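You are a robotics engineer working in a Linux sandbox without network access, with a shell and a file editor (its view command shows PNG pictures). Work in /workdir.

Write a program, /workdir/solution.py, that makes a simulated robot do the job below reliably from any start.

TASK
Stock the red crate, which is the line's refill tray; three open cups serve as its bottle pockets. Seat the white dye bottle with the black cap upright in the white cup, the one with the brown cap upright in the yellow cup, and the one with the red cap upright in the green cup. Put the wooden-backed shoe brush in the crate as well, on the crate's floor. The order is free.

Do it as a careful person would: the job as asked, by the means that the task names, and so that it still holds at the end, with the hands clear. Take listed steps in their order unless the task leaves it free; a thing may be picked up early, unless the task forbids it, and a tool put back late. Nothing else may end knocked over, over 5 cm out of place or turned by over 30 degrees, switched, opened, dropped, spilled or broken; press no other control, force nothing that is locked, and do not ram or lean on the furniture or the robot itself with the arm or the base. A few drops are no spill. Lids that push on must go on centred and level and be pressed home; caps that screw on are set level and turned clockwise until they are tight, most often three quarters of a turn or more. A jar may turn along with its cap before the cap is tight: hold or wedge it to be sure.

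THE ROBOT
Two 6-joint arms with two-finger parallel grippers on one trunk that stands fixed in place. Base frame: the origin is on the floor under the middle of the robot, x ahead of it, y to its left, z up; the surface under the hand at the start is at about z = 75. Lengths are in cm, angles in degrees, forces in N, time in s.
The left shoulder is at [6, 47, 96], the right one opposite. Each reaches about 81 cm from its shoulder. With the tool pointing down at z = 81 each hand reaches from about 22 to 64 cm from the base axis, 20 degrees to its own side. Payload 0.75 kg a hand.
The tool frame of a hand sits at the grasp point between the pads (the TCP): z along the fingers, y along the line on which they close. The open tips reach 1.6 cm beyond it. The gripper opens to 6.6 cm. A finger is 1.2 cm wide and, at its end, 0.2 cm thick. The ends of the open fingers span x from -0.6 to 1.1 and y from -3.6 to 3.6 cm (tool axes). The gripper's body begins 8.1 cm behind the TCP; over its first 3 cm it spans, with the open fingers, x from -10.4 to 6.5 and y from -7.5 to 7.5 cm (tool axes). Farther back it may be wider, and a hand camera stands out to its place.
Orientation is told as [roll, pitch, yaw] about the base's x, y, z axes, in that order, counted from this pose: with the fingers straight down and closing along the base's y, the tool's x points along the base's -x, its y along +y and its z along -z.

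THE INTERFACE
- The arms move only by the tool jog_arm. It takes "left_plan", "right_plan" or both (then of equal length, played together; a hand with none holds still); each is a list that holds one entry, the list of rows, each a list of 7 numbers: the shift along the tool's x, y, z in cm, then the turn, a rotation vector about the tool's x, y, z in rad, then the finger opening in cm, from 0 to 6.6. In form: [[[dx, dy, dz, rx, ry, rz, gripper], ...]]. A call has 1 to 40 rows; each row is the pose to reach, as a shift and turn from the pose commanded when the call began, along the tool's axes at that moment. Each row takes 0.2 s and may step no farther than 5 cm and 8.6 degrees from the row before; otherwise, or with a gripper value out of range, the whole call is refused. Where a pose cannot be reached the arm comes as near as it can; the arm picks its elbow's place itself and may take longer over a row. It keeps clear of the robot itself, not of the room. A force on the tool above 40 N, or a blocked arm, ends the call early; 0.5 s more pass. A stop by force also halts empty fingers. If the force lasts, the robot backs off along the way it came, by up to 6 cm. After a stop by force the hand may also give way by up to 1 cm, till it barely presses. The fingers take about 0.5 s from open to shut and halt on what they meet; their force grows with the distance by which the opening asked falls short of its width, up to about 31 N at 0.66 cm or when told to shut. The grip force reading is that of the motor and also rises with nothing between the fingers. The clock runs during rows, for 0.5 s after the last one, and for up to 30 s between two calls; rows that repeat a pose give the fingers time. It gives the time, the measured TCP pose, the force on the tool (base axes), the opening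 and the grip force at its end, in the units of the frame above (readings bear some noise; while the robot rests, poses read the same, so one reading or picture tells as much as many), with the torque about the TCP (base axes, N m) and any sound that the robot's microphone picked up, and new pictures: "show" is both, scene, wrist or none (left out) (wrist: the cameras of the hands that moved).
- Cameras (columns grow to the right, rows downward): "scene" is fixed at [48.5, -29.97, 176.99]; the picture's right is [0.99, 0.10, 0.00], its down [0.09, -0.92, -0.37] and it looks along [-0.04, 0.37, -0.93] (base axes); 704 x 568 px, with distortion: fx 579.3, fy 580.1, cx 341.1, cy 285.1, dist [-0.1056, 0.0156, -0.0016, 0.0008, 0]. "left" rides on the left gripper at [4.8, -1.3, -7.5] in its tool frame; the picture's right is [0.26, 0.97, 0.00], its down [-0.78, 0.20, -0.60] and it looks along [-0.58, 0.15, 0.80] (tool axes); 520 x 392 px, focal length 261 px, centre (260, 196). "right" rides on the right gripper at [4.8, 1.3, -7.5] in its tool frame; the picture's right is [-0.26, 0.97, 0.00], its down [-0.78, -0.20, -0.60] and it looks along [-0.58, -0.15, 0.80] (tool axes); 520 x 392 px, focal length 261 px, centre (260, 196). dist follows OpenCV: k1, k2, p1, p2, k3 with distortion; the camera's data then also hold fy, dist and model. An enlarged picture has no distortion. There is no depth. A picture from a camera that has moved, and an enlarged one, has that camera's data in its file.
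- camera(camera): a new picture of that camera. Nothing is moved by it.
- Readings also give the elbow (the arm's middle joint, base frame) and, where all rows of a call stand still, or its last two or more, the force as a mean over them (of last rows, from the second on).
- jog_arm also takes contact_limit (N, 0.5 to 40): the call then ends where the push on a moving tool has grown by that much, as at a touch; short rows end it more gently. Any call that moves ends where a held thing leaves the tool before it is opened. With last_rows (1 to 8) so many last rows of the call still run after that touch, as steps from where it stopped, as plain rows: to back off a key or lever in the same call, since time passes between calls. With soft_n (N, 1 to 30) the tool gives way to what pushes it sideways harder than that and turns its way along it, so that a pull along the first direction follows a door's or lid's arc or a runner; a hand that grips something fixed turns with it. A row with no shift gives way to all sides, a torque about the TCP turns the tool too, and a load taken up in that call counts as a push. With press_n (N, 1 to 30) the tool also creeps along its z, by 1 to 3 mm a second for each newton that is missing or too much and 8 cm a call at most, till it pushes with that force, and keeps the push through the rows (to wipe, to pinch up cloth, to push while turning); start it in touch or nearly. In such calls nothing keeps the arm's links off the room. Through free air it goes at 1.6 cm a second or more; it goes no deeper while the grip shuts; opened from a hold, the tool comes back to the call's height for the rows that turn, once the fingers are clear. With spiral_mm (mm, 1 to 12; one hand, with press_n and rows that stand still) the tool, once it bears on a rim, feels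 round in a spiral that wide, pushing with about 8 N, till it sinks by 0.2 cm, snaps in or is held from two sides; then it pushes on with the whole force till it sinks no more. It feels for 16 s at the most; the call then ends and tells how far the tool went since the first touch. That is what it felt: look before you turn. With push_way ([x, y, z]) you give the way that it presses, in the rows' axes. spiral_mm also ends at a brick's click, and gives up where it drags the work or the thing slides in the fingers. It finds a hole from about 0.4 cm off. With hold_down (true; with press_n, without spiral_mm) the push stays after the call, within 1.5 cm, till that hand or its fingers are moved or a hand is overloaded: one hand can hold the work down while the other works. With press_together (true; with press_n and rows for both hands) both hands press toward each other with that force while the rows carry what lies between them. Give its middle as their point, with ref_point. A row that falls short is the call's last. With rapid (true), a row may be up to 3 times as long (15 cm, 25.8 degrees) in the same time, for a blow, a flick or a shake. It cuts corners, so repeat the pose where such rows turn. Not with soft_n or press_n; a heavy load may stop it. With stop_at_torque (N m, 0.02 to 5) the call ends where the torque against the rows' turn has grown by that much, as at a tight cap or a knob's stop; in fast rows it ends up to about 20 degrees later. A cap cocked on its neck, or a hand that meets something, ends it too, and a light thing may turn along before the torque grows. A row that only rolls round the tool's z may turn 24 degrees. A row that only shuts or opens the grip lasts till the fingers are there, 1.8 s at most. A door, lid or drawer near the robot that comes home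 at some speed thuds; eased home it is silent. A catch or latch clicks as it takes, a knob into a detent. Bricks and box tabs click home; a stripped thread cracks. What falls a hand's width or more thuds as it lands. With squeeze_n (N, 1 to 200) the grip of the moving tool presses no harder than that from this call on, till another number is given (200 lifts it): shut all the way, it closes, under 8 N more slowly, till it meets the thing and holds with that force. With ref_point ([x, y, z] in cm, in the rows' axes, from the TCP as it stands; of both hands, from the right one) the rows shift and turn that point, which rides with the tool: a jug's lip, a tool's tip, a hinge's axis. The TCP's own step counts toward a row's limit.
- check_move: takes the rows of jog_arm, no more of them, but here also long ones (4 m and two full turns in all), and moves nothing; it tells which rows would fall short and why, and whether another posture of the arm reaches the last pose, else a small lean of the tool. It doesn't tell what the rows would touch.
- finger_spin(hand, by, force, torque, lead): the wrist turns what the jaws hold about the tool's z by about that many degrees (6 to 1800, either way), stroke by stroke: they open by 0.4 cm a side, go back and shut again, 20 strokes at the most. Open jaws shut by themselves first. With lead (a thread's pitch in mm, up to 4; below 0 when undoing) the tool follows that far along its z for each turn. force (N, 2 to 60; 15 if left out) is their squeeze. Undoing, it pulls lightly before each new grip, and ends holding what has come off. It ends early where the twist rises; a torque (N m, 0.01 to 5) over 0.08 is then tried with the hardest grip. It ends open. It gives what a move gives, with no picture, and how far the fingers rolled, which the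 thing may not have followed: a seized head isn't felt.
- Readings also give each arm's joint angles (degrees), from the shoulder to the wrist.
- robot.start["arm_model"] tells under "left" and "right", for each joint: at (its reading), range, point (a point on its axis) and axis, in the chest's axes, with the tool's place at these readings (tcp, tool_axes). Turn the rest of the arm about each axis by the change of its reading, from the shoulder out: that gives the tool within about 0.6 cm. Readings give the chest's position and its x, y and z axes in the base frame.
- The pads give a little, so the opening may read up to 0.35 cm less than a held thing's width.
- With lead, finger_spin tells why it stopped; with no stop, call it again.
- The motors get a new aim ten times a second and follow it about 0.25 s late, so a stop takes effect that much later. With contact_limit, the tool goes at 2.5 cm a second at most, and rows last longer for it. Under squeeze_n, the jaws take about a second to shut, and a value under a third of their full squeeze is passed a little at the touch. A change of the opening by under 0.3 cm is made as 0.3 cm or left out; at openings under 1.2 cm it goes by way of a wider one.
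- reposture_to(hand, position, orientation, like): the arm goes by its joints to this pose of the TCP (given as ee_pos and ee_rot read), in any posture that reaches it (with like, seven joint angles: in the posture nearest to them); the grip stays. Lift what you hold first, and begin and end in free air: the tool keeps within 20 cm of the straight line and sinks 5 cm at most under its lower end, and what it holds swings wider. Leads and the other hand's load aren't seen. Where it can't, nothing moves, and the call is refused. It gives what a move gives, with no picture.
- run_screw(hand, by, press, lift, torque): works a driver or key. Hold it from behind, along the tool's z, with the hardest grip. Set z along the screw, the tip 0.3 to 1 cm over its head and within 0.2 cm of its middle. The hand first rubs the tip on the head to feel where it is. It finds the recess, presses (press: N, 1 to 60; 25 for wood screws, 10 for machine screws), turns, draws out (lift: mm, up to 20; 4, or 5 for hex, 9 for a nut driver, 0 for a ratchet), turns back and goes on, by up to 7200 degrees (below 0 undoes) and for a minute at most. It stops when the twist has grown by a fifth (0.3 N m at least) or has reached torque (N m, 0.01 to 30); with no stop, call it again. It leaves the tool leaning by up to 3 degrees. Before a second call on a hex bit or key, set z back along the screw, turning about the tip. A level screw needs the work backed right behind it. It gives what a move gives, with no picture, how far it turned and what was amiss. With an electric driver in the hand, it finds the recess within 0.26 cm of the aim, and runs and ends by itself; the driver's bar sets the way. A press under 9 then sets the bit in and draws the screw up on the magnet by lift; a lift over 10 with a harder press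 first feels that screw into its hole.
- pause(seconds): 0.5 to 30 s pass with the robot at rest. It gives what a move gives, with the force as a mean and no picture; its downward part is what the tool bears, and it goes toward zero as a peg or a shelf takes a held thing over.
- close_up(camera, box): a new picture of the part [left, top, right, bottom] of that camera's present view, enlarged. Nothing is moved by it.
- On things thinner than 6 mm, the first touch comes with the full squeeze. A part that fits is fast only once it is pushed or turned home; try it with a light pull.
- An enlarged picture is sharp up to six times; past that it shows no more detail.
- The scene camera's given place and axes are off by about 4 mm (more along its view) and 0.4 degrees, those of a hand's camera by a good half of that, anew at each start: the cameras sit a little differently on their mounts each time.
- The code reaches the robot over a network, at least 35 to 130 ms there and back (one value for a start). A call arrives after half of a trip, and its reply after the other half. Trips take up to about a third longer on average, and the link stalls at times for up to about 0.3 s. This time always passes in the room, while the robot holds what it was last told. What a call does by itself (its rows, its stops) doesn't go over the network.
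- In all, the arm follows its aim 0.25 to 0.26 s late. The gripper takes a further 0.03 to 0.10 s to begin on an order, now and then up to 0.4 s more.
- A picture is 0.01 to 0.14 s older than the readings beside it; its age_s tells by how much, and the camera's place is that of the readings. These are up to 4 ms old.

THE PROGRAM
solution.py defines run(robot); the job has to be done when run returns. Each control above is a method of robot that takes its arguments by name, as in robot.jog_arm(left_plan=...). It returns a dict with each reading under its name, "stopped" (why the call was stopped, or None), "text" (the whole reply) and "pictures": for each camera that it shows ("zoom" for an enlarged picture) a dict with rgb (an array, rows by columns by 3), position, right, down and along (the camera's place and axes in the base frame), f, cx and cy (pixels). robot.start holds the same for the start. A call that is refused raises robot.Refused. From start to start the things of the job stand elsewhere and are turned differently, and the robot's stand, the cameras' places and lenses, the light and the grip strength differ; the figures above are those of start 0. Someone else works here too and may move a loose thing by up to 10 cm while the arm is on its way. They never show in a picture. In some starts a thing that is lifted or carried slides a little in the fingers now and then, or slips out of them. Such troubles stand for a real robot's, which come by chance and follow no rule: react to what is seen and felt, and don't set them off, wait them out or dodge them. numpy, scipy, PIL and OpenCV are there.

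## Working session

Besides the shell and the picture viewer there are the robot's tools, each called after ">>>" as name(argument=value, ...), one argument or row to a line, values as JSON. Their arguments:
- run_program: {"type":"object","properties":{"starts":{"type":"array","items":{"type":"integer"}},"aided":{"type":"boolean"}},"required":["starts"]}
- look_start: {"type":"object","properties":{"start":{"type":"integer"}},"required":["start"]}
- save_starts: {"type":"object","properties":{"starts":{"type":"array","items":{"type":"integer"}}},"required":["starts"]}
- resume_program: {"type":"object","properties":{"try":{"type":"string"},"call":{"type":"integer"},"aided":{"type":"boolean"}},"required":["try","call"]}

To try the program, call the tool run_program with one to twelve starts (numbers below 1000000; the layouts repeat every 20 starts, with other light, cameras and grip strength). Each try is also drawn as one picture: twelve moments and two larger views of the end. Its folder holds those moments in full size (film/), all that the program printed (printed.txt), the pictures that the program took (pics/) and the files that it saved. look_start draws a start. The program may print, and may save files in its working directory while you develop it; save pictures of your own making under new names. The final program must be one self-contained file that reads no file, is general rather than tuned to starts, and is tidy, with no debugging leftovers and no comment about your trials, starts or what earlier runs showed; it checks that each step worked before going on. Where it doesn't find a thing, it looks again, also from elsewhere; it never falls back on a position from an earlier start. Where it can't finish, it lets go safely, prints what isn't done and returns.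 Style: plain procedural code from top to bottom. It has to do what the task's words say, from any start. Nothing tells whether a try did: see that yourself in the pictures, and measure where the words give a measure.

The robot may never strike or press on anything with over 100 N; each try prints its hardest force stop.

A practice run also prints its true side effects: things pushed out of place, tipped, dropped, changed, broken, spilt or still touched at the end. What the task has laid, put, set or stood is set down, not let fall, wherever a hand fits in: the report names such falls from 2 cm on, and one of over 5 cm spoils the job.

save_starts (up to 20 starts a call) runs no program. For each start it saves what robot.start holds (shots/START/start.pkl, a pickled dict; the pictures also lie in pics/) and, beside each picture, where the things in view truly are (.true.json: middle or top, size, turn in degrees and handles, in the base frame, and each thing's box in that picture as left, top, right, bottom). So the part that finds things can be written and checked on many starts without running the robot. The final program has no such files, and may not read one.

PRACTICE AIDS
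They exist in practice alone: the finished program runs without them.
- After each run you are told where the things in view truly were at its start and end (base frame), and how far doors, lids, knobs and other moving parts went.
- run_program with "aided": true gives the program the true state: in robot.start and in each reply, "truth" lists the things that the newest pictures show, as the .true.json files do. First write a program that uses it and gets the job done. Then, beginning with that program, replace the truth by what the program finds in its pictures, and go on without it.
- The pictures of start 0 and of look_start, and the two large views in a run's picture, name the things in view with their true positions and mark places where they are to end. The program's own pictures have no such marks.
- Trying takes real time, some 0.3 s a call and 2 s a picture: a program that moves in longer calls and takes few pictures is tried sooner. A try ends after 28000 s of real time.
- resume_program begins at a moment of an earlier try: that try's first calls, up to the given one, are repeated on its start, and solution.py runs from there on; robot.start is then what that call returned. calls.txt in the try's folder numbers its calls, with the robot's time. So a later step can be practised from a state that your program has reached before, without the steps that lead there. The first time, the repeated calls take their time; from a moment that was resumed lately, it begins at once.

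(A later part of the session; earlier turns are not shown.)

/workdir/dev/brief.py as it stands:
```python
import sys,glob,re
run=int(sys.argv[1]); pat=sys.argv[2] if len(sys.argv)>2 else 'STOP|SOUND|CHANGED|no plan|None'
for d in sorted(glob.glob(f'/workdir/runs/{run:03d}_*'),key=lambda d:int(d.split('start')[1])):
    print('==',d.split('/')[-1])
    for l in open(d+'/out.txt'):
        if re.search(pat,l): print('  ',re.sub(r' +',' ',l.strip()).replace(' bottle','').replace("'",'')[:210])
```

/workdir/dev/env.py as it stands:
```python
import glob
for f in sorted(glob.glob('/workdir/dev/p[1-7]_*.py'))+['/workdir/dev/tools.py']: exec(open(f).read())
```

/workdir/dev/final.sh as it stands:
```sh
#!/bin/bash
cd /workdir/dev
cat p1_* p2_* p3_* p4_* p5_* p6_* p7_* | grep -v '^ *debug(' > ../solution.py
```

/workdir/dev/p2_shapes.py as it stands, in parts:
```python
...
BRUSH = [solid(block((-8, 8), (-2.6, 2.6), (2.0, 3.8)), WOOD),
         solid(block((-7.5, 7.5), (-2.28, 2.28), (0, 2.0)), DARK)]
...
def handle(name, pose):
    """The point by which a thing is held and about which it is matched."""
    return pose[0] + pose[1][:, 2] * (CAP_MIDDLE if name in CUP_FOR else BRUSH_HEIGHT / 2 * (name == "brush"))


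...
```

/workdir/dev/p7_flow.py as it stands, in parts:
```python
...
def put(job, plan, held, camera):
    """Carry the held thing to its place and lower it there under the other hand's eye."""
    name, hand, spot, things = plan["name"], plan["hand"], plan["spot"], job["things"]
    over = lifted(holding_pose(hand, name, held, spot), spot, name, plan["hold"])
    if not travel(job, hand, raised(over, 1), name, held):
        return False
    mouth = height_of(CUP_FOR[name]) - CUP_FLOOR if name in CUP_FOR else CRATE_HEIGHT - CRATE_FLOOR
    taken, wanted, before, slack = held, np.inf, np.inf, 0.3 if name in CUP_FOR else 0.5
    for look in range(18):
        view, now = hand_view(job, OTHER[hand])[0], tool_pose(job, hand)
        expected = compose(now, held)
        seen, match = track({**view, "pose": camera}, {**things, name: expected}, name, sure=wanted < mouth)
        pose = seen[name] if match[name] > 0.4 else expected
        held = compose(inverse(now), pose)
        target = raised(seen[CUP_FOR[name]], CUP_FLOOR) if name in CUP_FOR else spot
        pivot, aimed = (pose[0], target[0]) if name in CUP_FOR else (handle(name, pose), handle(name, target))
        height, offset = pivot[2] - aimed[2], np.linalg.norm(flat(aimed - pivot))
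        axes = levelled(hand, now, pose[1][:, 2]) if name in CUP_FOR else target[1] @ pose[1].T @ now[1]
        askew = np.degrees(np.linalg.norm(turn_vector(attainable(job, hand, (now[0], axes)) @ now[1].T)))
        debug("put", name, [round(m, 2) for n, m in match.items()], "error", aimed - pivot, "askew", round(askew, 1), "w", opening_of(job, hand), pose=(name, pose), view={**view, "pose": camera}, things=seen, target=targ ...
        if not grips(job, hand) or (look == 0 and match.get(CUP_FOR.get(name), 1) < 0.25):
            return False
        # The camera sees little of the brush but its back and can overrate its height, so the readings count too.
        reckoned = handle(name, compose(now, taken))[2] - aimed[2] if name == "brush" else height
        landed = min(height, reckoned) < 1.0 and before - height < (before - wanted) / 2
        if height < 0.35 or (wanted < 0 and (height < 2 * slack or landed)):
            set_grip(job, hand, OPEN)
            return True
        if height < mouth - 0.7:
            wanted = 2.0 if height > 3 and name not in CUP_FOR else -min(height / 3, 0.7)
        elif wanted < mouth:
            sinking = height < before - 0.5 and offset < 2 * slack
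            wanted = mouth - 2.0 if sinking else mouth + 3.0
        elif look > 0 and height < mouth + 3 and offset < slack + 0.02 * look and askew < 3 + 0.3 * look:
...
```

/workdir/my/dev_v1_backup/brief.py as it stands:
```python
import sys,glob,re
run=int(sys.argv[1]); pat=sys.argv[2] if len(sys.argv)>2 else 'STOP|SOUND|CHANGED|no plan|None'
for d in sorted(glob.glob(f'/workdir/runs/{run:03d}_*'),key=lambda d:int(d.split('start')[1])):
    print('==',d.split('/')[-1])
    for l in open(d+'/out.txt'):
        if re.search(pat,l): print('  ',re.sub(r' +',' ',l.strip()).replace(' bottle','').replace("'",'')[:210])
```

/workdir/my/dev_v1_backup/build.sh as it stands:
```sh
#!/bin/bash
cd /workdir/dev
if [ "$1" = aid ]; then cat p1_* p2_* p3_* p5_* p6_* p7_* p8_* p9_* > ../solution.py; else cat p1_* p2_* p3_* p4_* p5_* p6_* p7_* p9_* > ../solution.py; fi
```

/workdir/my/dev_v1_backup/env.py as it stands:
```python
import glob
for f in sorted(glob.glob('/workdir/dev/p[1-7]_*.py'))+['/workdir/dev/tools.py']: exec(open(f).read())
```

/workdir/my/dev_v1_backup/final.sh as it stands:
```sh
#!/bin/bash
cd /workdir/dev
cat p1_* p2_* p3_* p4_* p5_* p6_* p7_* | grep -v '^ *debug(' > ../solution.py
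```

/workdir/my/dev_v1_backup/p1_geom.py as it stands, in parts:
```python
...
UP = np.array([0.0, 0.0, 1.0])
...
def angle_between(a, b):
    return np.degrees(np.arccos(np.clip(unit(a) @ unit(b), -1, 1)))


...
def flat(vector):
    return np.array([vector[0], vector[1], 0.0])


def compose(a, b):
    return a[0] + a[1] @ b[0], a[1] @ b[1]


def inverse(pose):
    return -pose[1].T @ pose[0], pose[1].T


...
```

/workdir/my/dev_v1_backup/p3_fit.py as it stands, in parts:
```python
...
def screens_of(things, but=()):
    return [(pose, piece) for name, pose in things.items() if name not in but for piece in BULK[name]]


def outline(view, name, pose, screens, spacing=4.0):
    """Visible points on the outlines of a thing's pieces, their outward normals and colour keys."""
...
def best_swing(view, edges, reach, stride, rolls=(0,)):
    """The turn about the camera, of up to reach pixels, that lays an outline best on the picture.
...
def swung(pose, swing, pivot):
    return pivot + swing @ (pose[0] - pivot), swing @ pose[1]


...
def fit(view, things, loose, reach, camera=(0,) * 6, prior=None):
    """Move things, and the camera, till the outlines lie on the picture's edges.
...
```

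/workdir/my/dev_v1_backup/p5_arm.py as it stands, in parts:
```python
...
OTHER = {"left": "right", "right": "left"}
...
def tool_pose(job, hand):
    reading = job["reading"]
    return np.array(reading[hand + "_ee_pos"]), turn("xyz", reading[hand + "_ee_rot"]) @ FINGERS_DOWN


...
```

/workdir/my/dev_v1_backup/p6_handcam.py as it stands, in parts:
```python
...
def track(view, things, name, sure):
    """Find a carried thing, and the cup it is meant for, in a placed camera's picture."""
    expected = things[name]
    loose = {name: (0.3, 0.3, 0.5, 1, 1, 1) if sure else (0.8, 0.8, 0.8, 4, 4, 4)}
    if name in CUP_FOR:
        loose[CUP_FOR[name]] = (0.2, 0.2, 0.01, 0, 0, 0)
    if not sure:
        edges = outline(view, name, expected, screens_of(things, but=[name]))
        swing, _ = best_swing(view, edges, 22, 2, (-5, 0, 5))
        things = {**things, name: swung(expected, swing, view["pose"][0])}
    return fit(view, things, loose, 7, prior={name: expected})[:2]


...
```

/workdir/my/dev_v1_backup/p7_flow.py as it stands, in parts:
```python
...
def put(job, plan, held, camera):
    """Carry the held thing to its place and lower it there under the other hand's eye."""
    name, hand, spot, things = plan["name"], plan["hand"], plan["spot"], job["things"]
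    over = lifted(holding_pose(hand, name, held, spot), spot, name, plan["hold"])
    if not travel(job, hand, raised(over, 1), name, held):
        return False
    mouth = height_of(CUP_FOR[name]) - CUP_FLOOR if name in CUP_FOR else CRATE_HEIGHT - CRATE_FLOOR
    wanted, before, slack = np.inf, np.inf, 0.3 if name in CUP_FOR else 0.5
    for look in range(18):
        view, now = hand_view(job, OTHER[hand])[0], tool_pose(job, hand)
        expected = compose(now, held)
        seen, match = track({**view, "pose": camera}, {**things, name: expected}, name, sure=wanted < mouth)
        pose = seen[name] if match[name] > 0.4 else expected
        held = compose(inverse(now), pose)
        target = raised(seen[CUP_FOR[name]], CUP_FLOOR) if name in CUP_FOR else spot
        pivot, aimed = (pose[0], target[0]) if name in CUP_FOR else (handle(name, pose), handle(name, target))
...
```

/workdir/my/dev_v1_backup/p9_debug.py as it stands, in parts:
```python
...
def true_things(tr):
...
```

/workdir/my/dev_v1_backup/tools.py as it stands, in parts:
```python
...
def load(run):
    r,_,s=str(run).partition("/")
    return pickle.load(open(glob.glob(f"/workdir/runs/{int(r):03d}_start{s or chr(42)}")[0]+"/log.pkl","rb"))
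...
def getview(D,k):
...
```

View /workdir/my/v.png

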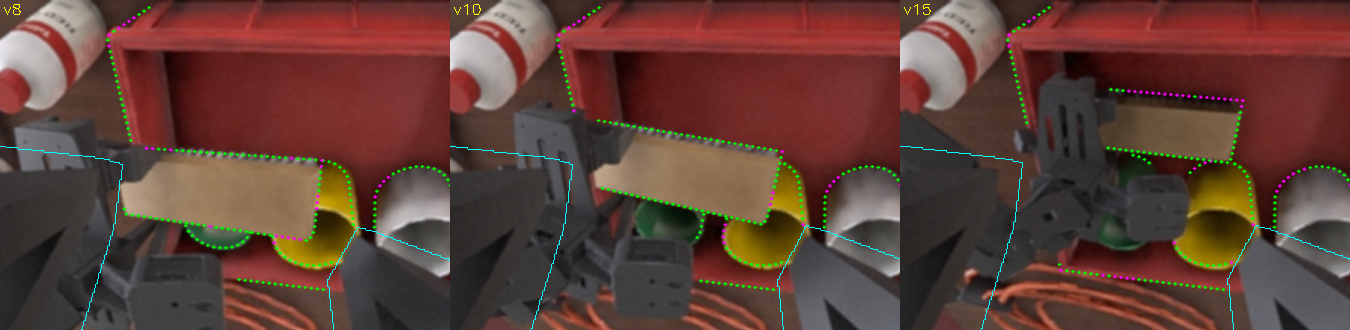

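```bash
cd /workdir; cat > my/brushtrack.py <<'E'
exec(open('/workdir/dev/env.py').read())
from multiprocessing import Pool
cv2.setNumThreads(1)
KEYS=[eval(a) for a in sys.argv[1:]]
def one(d):
    D=pickle.load(open(d+'/log.pkl','rb')); seqs=[]
    for k,v in enumerate(D['views']):
        if v['name']!='brush' or v['tag'] not in ('lifted','put'): continue
        c=D['calls'][v['n']]; cam=c[1]['camera']; hand=cam if v['tag']=='lifted' else OTHER[cam]
        now=tool_pose({'reading':[x[2] for x in D['calls'][:v['n']+1] if 'left_elbow' in x[2]][-1]},hand)
        if v['tag']=='lifted': seqs.append((compose(inverse(now),v['things']['brush']),[])); continue
        if seqs and c[2].get('truth'): seqs[-1][1].append((getview(D,k)[0],v,now,true_things(c[2]['truth'])))
    out=[]
    for taken,steps in seqs:
        if len(steps)<4: continue
        row=[]
        for key in KEYS:
            BRUSH[0]['key']=key; held=taken; sure=False; e=None; ms=[]
            for view,v,now,T in steps:
                exp=compose(now,held); seen,m=track(view,{**v['things'],'brush':exp},'brush',sure)
                pose=seen['brush'] if m['brush']>0.4 else exp; held=compose(inverse(now),pose); ms.append(m['brush'])
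                sure=handle('brush',pose)[2]-77.3<12
                if 'brush' in T and 'crate' in T:
                    e=handle('brush',pose)-handle('brush',T['brush'])-flat(v['things']['crate'][0]-T['crate'][0])
                    r=(handle('brush',compose(now,taken))-handle('brush',T['brush']))[2]
            if e is not None: row.append([*e,min(ms),r])
        if row: out.append((d.split('/')[-1],np.array(row)))
    return out
ds=[d for d in sorted(glob.glob('/workdir/runs/0[123]*_start*')) if int(d.split('/')[-1][:3])>=19 and os.path.exists(d+'/log.pkl')]
with Pool(2) as p: res=[x for o in p.map(one,ds,1) for x in o]
A=np.array([r for _,r in res]); print(len(A),'placings; readings z error',np.sort(A[:,0,4])[[0,1,2,-3,-2,-1]])
for k,key in enumerate(KEYS): print(key,'rms',np.sqrt((A[:,k,:3]**2).mean(0)),'max',np.abs(A[:,k,:3]).max(0),'mean z %.2f'%A[:,k,2].mean(),'low match',np.sort(A[:,k,3])[:4])
for n,r in res:
    if np.abs(r[:,:3]).max()>0.9: print(n,' | '.join('%.1f %.1f %.1f'%tuple(x[:3]) for x in r),' read %.1f'%r[0,4])
E
OMP_NUM_THREADS=1 timeout 570 python3 my/brushtrack.py "(0,1.5,0)" "(0,2,-1)" "(0,2.5,-1.75)" "(0,2.5,-2.2)" "(0.5,1,0)" "(0.7,1.5,-1)"
```

```text
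39 placings; readings z error [-0.78 -0.7  -0.69  0.7   0.77  0.89]
(0, 1.5, 0) rms [0.48 0.53 0.63] max [1.26 2.62 1.86] mean z -0.05 low match [0.35 0.48 0.52 0.58]
(0, 2, -1) rms [0.39 0.88 0.44] max [1.26 2.35 1.32] mean z -0.26 low match [0.24 0.4  0.4  0.43]
(0, 2.5, -1.75) rms [0.39 0.91 0.43] max [1.24 2.07 1.32] mean z -0.26 low match [0.15 0.2  0.35 0.39]
(0, 2.5, -2.2) rms [0.37 0.96 0.35] max [1.34 2.4  1.41] mean z -0.10 low match [0.05 0.14 0.19 0.24]
(0.5, 1, 0) rms [0.43 0.54 0.55] max [1.26 2.62 1.86] mean z -0.12 low match [0.37 0.46 0.51 0.55]
(0.7, 1.5, -1) rms [0.38 0.98 0.45] max [1.27 2.6  1.33] mean z -0.28 low match [0.24 0.28 0.38 0.45]
022_start30 1.3 -0.1 -1.3 | 1.3 -0.1 -1.3 | 1.2 -0.2 -1.3 | 1.3 -0.1 -1.4 | 1.3 -0.1 -1.3 | 1.3 -0.1 -1.3  read -0.1
023_start30 0.6 -2.6 -0.5 | 0.8 -1.8 -0.7 | 0.7 -1.8 -0.6 | 0.7 -2.2 -0.7 | 0.6 -2.6 -0.5 | 0.6 -2.6 -0.6  read -0.2
024_start27 0.7 0.1 -0.6 | 0.7 0.1 -0.5 | 0.7 0.1 -0.6 | 0.4 -1.2 -0.1 | 0.7 0.1 -0.6 | 0.4 -1.2 -0.2  read -0.8
025_start27 0.7 0.1 -0.6 | 0.3 -1.4 -0.2 | 0.3 -1.5 -0.2 | 0.3 -1.5 -0.2 | 0.7 0.1 -0.6 | 0.3 -1.4 -0.2  read -0.7
029_start56 -1.1 0.4 1.2 | 0.6 2.0 -1.0 | 0.5 2.1 -1.0 | 0.3 2.4 -0.3 | -0.7 0.4 0.7 | 0.6 2.3 -1.1  read -0.2
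029_start56 0.2 0.4 -0.7 | 0.2 1.8 -0.6 | 0.2 1.6 -0.6 | -0.0 1.6 -0.1 | 0.2 0.4 -0.7 | 0.2 1.8 -0.7  read 0.7
031_start73 0.5 0.3 -1.1 | 0.5 0.3 -1.1 | 0.5 0.3 -1.0 | 0.2 0.2 -0.1 | 0.5 0.2 -1.1 | 0.5 0.3 -1.1  read -0.6
031_start76 -1.0 0.2 1.6 | 0.3 1.9 -0.3 | 0.3 1.5 -0.3 | 0.2 1.7 -0.1 | 0.4 0.4 -0.5 | 0.4 1.9 -0.3  read 0.8
035_start116 0.3 0.1 -0.2 | 0.3 0.1 -0.2 | 0.3 1.8 -0.1 | 0.2 1.0 0.1 | 0.3 0.1 -0.2 | 0.3 0.1 -0.2  read 0.4
035_start56 -0.2 0.3 -0.0 | -0.0 1.4 0.1 | 0.3 1.7 -0.3 | 0.2 1.4 -0.0 | -0.2 0.3 -0.0 | 0.3 2.4 -0.4  read 0.3
035_start76 -1.0 0.3 1.6 | 0.6 1.8 -0.7 | 0.6 2.0 -0.7 | 0.4 2.0 -0.3 | -0.9 0.3 1.4 | 0.6 0.6 -0.9  read 0.9
035_start96 -1.0 0.3 1.9 | 0.3 2.3 -0.4 | 0.3 2.0 -0.5 | 0.2 2.2 -0.1 | -1.0 0.3 1.9 | 0.4 2.4 -0.5  read 0.7
```

```bash
cd /workdir; python3 - <<'E'
s=open('my/brushtrack.py').read()
s=s.replace("BRUSH[0]['key']=key; ","").replace("track(view,{**v['things'],'brush':exp},'brush',sure)","track2(view,{**v['things'],'brush':exp},'brush',sure,key)")
s=s.replace("def one(d):","""def track2(view,things,name,sure,key):
    expected=things[name]; z0,z1,rot=key
    loose={name:(0.3,0.3,z1,1,1,1) if sure else (0.8,0.8,z0,rot,rot,4)}
    if not sure:
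        edges=outline(view,name,expected,screens_of(things,but=[name]))
        swing,_=best_swing(view,edges,22,2,(-5,0,5))
        things={**things,name:swung(expected,swing,view['pose'][0])}
    return fit(view,things,loose,7,prior={name:expected})[:2]
def one(d):""")
s=s.replace("r=(handle(","tilt=angle_between(pose[1][:,2],UP)-[t['tilt'] for t in D['calls'][v['n']][2]['truth'] if t['name']=='shoe brush'][0]; r=(handle(").replace("min(ms),r]","min(ms),r,tilt]").replace("'low match'","'tilt err',np.sort(np.abs(A[:,k,5]))[-4:].round(),'low match'")
open('my/brushtrack2.py','w').write(s)
E
OMP_NUM_THREADS=1 timeout 570 python3 my/brushtrack2.py "(0.8,0.5,4)" "(0.02,0.02,4)" "(0.02,0.02,2)" "(0.1,0.1,4)" "(0.1,0.1,2)"
```

```text
39 placings; readings z error [-0.78 -0.7  -0.69  0.7   0.77  0.89]
(0.8, 0.5, 4) rms [0.48 0.53 0.63] max [1.26 2.62 1.86] mean z -0.05 tilt err [ 7.  9.  9. 10.] low match [0.35 0.48 0.52 0.58]
(0.02, 0.02, 4) rms [0.47 0.53 0.5 ] max [1.03 2.58 1.21] mean z -0.04 tilt err [ 7.  9. 10. 10.] low match [0.31 0.36 0.41 0.44]
(0.02, 0.02, 2) rms [0.47 0.44 0.5 ] max [1.04 1.81 1.21] mean z -0.05 tilt err [ 8.  9. 10. 13.] low match [0.24 0.41 0.41 0.47]
(0.1, 0.1, 4) rms [0.47 0.52 0.51] max [1.04 2.57 1.22] mean z -0.06 tilt err [ 7.  9. 10. 10.] low match [0.33 0.36 0.42 0.44]
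(0.1, 0.1, 2) rms [0.47 0.44 0.5 ] max [1.05 1.81 1.22] mean z -0.06 tilt err [ 8.  9.  9. 13.] low match [0.27 0.41 0.41 0.47]
022_start30 1.3 -0.1 -1.3 | 0.1 0.6 -0.1 | 0.1 0.6 -0.1 | 0.1 0.5 -0.2 | 0.1 0.5 -0.2  read -0.1
023_start30 0.6 -2.6 -0.5 | 0.2 -2.6 -0.2 | 0.3 -1.8 -0.3 | 0.3 -2.6 -0.2 | 0.3 -1.8 -0.3  read -0.2
024_start27 0.7 0.1 -0.6 | 1.0 -0.3 -0.8 | 1.0 -0.2 -0.8 | 1.0 -0.3 -0.8 | 1.0 -0.2 -0.8  read -0.8
025_start27 0.7 0.1 -0.6 | 0.9 -0.2 -0.7 | 0.9 -0.1 -0.7 | 0.9 -0.2 -0.8 | 0.9 -0.1 -0.8  read -0.7
029_start56 -1.1 0.4 1.2 | -0.2 0.5 0.1 | -0.1 0.5 0.1 | -0.2 0.5 0.1 | -0.2 0.5 0.1  read -0.2
031_start73 0.5 0.3 -1.1 | 0.3 0.2 -0.6 | 0.3 0.2 -0.6 | 0.3 0.2 -0.6 | 0.4 0.2 -0.6  read -0.6
031_start76 -1.0 0.2 1.6 | -0.4 0.3 1.0 | -0.4 0.3 1.0 | -0.4 0.3 1.0 | -0.4 0.3 1.0  read 0.8
035_start76 -1.0 0.3 1.6 | -0.8 0.4 1.2 | -0.5 0.4 1.2 | -0.8 0.4 1.2 | -0.5 0.4 1.2  read 0.9
035_start96 -1.0 0.3 1.9 | -0.5 0.4 0.9 | -0.5 0.4 1.0 | -0.5 0.4 1.0 | -0.5 0.4 1.0  read 0.7
```

```bash
cd /workdir; python3 - <<'E'
def rep(p,old,new):
    s=open(p).read(); assert s.count(old)==1, old
    open(p,'w').write(s.replace(old,new))
p='dev/p7_flow.py'
rep(p,'''        # The camera sees little of the brush but its back and can overrate its height, so the readings count too.
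        reckoned = handle(name, compose(now, taken))[2] - aimed[2] if name == "brush" else height
        landed = min(height, reckoned) < 1.0 and before - height < (before - wanted) / 2
''','''        landed = height < 4 * slack and before - height < (before - wanted) / 2
''')
rep(p,"    taken, wanted, before, slack = held, np.inf, np.inf,","    wanted, before, slack = np.inf, np.inf,")
rep('dev/p6_handcam.py','''    loose = {name: (0.3, 0.3, 0.5, 1, 1, 1) if sure else (0.8, 0.8, 0.8, 4, 4, 4)}
''','''    # Of the brush little shows but its back, which tells its height less well than the arm's readings do.
    rise = 0.1 if name == "brush" else 0.5 if sure else 0.8
    loose = {name: (0.3, 0.3, rise, 1, 1, 1) if sure else (0.8, 0.8, rise, 4, 4, 4)}
''')
E
bash dev/final.sh; cp solution.py my/final_v3.py; diff my/final_v2.py solution.py; bash dev/build.sh
cat > my/release.py <<'E'
import glob,re,sys
for d in sorted(glob.glob(f'/workdir/runs/{int(sys.argv[1]):03d}_start*/out.txt')):
    last={}
    for l in open(d):
        m=re.search(r'put (brush|\w+ bottle) \[.*?\] error \[(.*?)\].*off \[(.*?)\]',l)
        if m: last[m[1].split()[0]]=(round(-float(m[2].split()[2]),1),round(-float(m[2].split()[2])-float(m[3].split()[2]),1))
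    print(d.split('/')[3],'(believed, true) height at release',last)
E
```

```text
876c876,878
<     loose = {name: (0.3, 0.3, 0.5, 1, 1, 1) if sure else (0.8, 0.8, 0.8, 4, 4, 4)}
---
>     # Of the brush little shows but its back, which tells its height less well than the arm's readings do.
>     rise = 0.1 if name == "brush" else 0.5 if sure else 0.8
>     loose = {name: (0.3, 0.3, rise, 1, 1, 1) if sure else (0.8, 0.8, rise, 4, 4, 4)}
1325,1327c1327,1328
<         # One camera can overrate the height, so a thing that stops sinking just above its place is down too.
<         stuck = height < 2.8 and before - height < (before - wanted) / 2
<         if height < 0.35 or (wanted < 0 and (height < 1.0 or stuck)):
---
>         landed = height < 4 * slack and before - height < (before - wanted) / 2
>         if height < 0.35 or (wanted < 0 and (height < 2 * slack or landed)):
1331c1332
<             wanted = 2.0 if height > 3 and name not in CUP_FOR else -0.7
---
>             wanted = 2.0 if height > 3 and name not in CUP_FOR else -min(height / 3, 0.7)
```

>>> run_program(
  starts=[76,96,136],
  aided=true,
)

```text
start 76: the program ran to its end; ended at 257 s after 159 calls; force stops 0; side effects: none; picture: runs/036_start76/film.png
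truly, at the start (base frame, cm): black dye bottle middle [46.0, 36.0, 82.4], turned -90.0 degrees; mix cup top [60.0, 21.0, 75.8], turned -90.0 degrees; brown dye bottle middle [59.0, 36.0, 82.4], turned -90.0 degrees; mixed cup top [60.0, 10.0, 75.8], turned -90.0 degrees; red dye bottle middle [43.0, -16.0, 82.4], turned -90.0 degrees; dirty cup top [60.0, -1.0, 75.8], turned -90.0 degrees; shoe brush middle [60.0, -17.0, 76.9], turned 0.0 degrees; reject crate middle [54.0, 10.0, 80.0], turned -90.0 degrees; red dye bottle cap middle [43.0, -16.0, 89.2], turned -90.0 degrees; black dye bottle cap middle [46.0, 36.0, 89.2], turned -90.0 degrees; used glue cup middle [60.0, -1.0, 79.4], turned -90.0 degrees; batch cup middle [60.0, 10.0, 79.9], turned -90.0 degrees; brown dye bottle cap middle [59.0, 36.0, 89.2], turned -90.0 degrees; mixing cup middle [60.0, 21.0, 79.9], turned -90.0 degrees
truly, at the end (base frame, cm): black dye bottle middle [60.2, 21.0, 83.2], turned -105.0 degrees; mix cup top [60.0, 20.9, 75.8], turned -90.0 degrees; brown dye bottle middle [60.5, 10.0, 83.2], turned -117.0 degrees; red dye bottle middle [60.1, -0.8, 83.2], turned -88.0 degrees; dirty cup top [60.0, -1.1, 75.8], turned -90.0 degrees; shoe brush middle [50.1, 1.6, 77.3], turned 87.0 degrees; reject crate middle [54.0, 9.9, 80.0], turned -90.0 degrees; outsole middle [50.3, -43.0, 78.6], turned -86.0 degrees; outsole middle [50.3, -42.0, 77.3], turned -90.0 degrees
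Done: the three bottles stand in their cups and the brush lies in the crate.

start 96: the program ran to its end; ended at 215 s after 133 calls; force stops 0; side effects: none; picture: runs/036_start96/film.png
truly, at the start (base frame, cm): black dye bottle middle [46.0, 36.0, 82.4], turned -90.0 degrees; mix cup top [60.0, 21.0, 75.8], turned -90.0 degrees; brown dye bottle middle [59.0, 36.0, 82.4], turned -90.0 degrees; mixed cup top [60.0, 10.0, 75.8], turned -90.0 degrees; red dye bottle middle [43.0, -16.0, 82.4], turned -90.0 degrees; dirty cup top [60.0, -1.0, 75.8], turned -90.0 degrees; shoe brush middle [60.0, -17.0, 76.9], turned 0.0 degrees; reject crate middle [54.0, 10.0, 80.0], turned -90.0 degrees; red dye bottle cap middle [43.0, -16.0, 89.2], turned -90.0 degrees; black dye bottle cap middle [46.0, 36.0, 89.2], turned -90.0 degrees; used glue cup middle [60.0, -1.0, 79.4], turned -90.0 degrees; brown dye bottle cap middle [59.0, 36.0, 89.2], turned -90.0 degrees; batch cup middle [60.0, 10.0, 79.9], turned -90.0 degrees; mixing cup middle [60.0, 21.0, 79.9], turned -90.0 degrees; outsole middle [50.4, -43.0, 78.6], turned -86.0 degrees; outsole middle [50.4, -42.0, 77.3], turned -90.0 degrees
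truly, at the end (base frame, cm): black dye bottle middle [60.0, 21.1, 83.2], turned -102.0 degrees; mix cup top [60.0, 21.0, 75.8], turned -90.0 degrees; brown dye bottle middle [60.2, 10.0, 83.2], turned -113.0 degrees; red dye bottle middle [60.0, -0.7, 83.2], turned -88.0 degrees; dirty cup top [60.0, -1.0, 75.8], turned -90.0 degrees; shoe brush middle [49.8, 1.7, 77.3], turned 88.0 degrees; reject crate middle [54.0, 10.0, 80.0], turned -90.0 degrees; outsole middle [50.4, -43.0, 78.6], turned -86.0 degrees; outsole middle [50.4, -42.0, 77.3], turned -90.0 degrees
Done: the three bottles stand in their cups and the brush lies in the crate.

start 136: the program ran to its end; ended at 285 s after 164 calls; force stops 2, the hardest at 51 N; side effects: none; picture: runs/036_start136/film.png
truly, at the start (base frame, cm): black dye bottle middle [46.0, 36.0, 82.4], turned -90.0 degrees; mix cup top [60.0, 21.0, 75.8], turned -90.0 degrees; brown dye bottle middle [59.0, 36.0, 82.4], turned -90.0 degrees; mixed cup top [60.0, 10.0, 75.8], turned -90.0 degrees; red dye bottle middle [43.0, -16.0, 82.4], turned -90.0 degrees; dirty cup top [60.0, -1.0, 75.8], turned -90.0 degrees; shoe brush middle [60.0, -17.0, 76.9], turned 0.0 degrees; reject crate middle [54.0, 10.0, 80.0], turned -90.0 degrees; black dye bottle cap middle [46.0, 36.0, 89.2], turned -90.0 degrees; brown dye bottle cap middle [59.0, 36.0, 89.2], turned -90.0 degrees; red dye bottle cap middle [43.0, -16.0, 89.2], turned -90.0 degrees; mixing cup middle [60.0, 21.0, 79.9], turned -90.0 degrees; batch cup middle [60.0, 10.0, 79.9], turned -90.0 degrees; used glue cup middle [60.0, -1.0, 79.4], turned -90.0 degrees
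truly, at the end (base frame, cm): black dye bottle middle [60.2, 21.0, 83.2], turned -101.0 degrees; brown dye bottle middle [60.6, 10.1, 83.2], turned -113.0 degrees; red dye bottle middle [59.8, -0.9, 83.2], turned -88.0 degrees; dirty cup top [60.0, -1.0, 75.8], turned -90.0 degrees; shoe brush middle [49.3, 1.5, 77.3], turned 88.0 degrees; reject crate middle [54.0, 10.0, 80.0], turned -90.0 degrees; outsole middle [50.3, -43.0, 78.6], turned -86.0 degrees; outsole middle [50.3, -42.0, 77.3], turned -90.0 degrees
Done: the three bottles stand in their cups and the brush lies in the crate.
```

```bash
cd /workdir; cp my/final_v3.py solution.py; python3 my/release.py 36; python3 dev/brief.py 36 'STOP|SHORT|no plan|DISTURBED|MISSING|let go|SOUND' | cut -c1-120
```

```text
036_start136 (believed, true) height at release {'brush': (0.8, -0.0), 'black': (0.1, 0.0), 'brown': (0.2, 0.0), 'red': (-0.2, -0.0)}
036_start76 (believed, true) height at release {'brush': (1.0, -0.0), 'black': (0.0, 0.0), 'brown': (0.3, -0.0), 'red': (-0.3, 0.0)}
036_start96 (believed, true) height at release {'brush': (0.9, 0.0), 'black': (-0.1, 0.0), 'brown': (0.1, -0.0), 'red': (0.0, 0.2)}
== 036_start76
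== 036_start96
== 036_start136
   15 38s STOP stopped in row 3 (right hand): the force on the tool passed its limit at 46 N (the readings are from afte
   18 40s STOP stopped in row 2 (right hand): the force on the tool passed its limit at 51 N (the readings are from afte
```

```bash
cd /workdir && cmp solution.py my/final_v3.py && echo same && wc -l solution.py && ls runs | tail -8 && ls runs/036_start136 && cat runs/036_start136/calls.txt | head -30
```

```text
same
1465 solution.py
034_start96
035_start116
035_start56
035_start76
035_start96
036_start136
036_start76
036_start96
calls.txt
film
film.png
log.pkl
out.txt
pics
printed.txt
solution.py
1 4.4 s jog_arm
2 11.1 s jog_arm
3 11.2 s camera
4 18.4 s check_move
5 25.4 s jog_arm
6 25.6 s camera
7 30.3 s jog_arm
8 30.4 s camera
9 32.7 s jog_arm
10 32.8 s camera
11 34.6 s jog_arm
12 34.7 s camera
13 36.2 s jog_arm
14 36.4 s camera
15 37.7 s jog_arm
16 39.4 s jog_arm
17 39.5 s camera
18 40.4 s jog_arm
19 43.3 s jog_arm
20 47.7 s jog_arm
21 53.3 s jog_arm
22 53.5 s camera
23 61.1 s check_move
24 67.9 s jog_arm
25 68.1 s camera
26 72.8 s jog_arm
27 72.9 s camera
28 75.2 s jog_arm
29 75.3 s camera
30 77.1 s jog_arm
```

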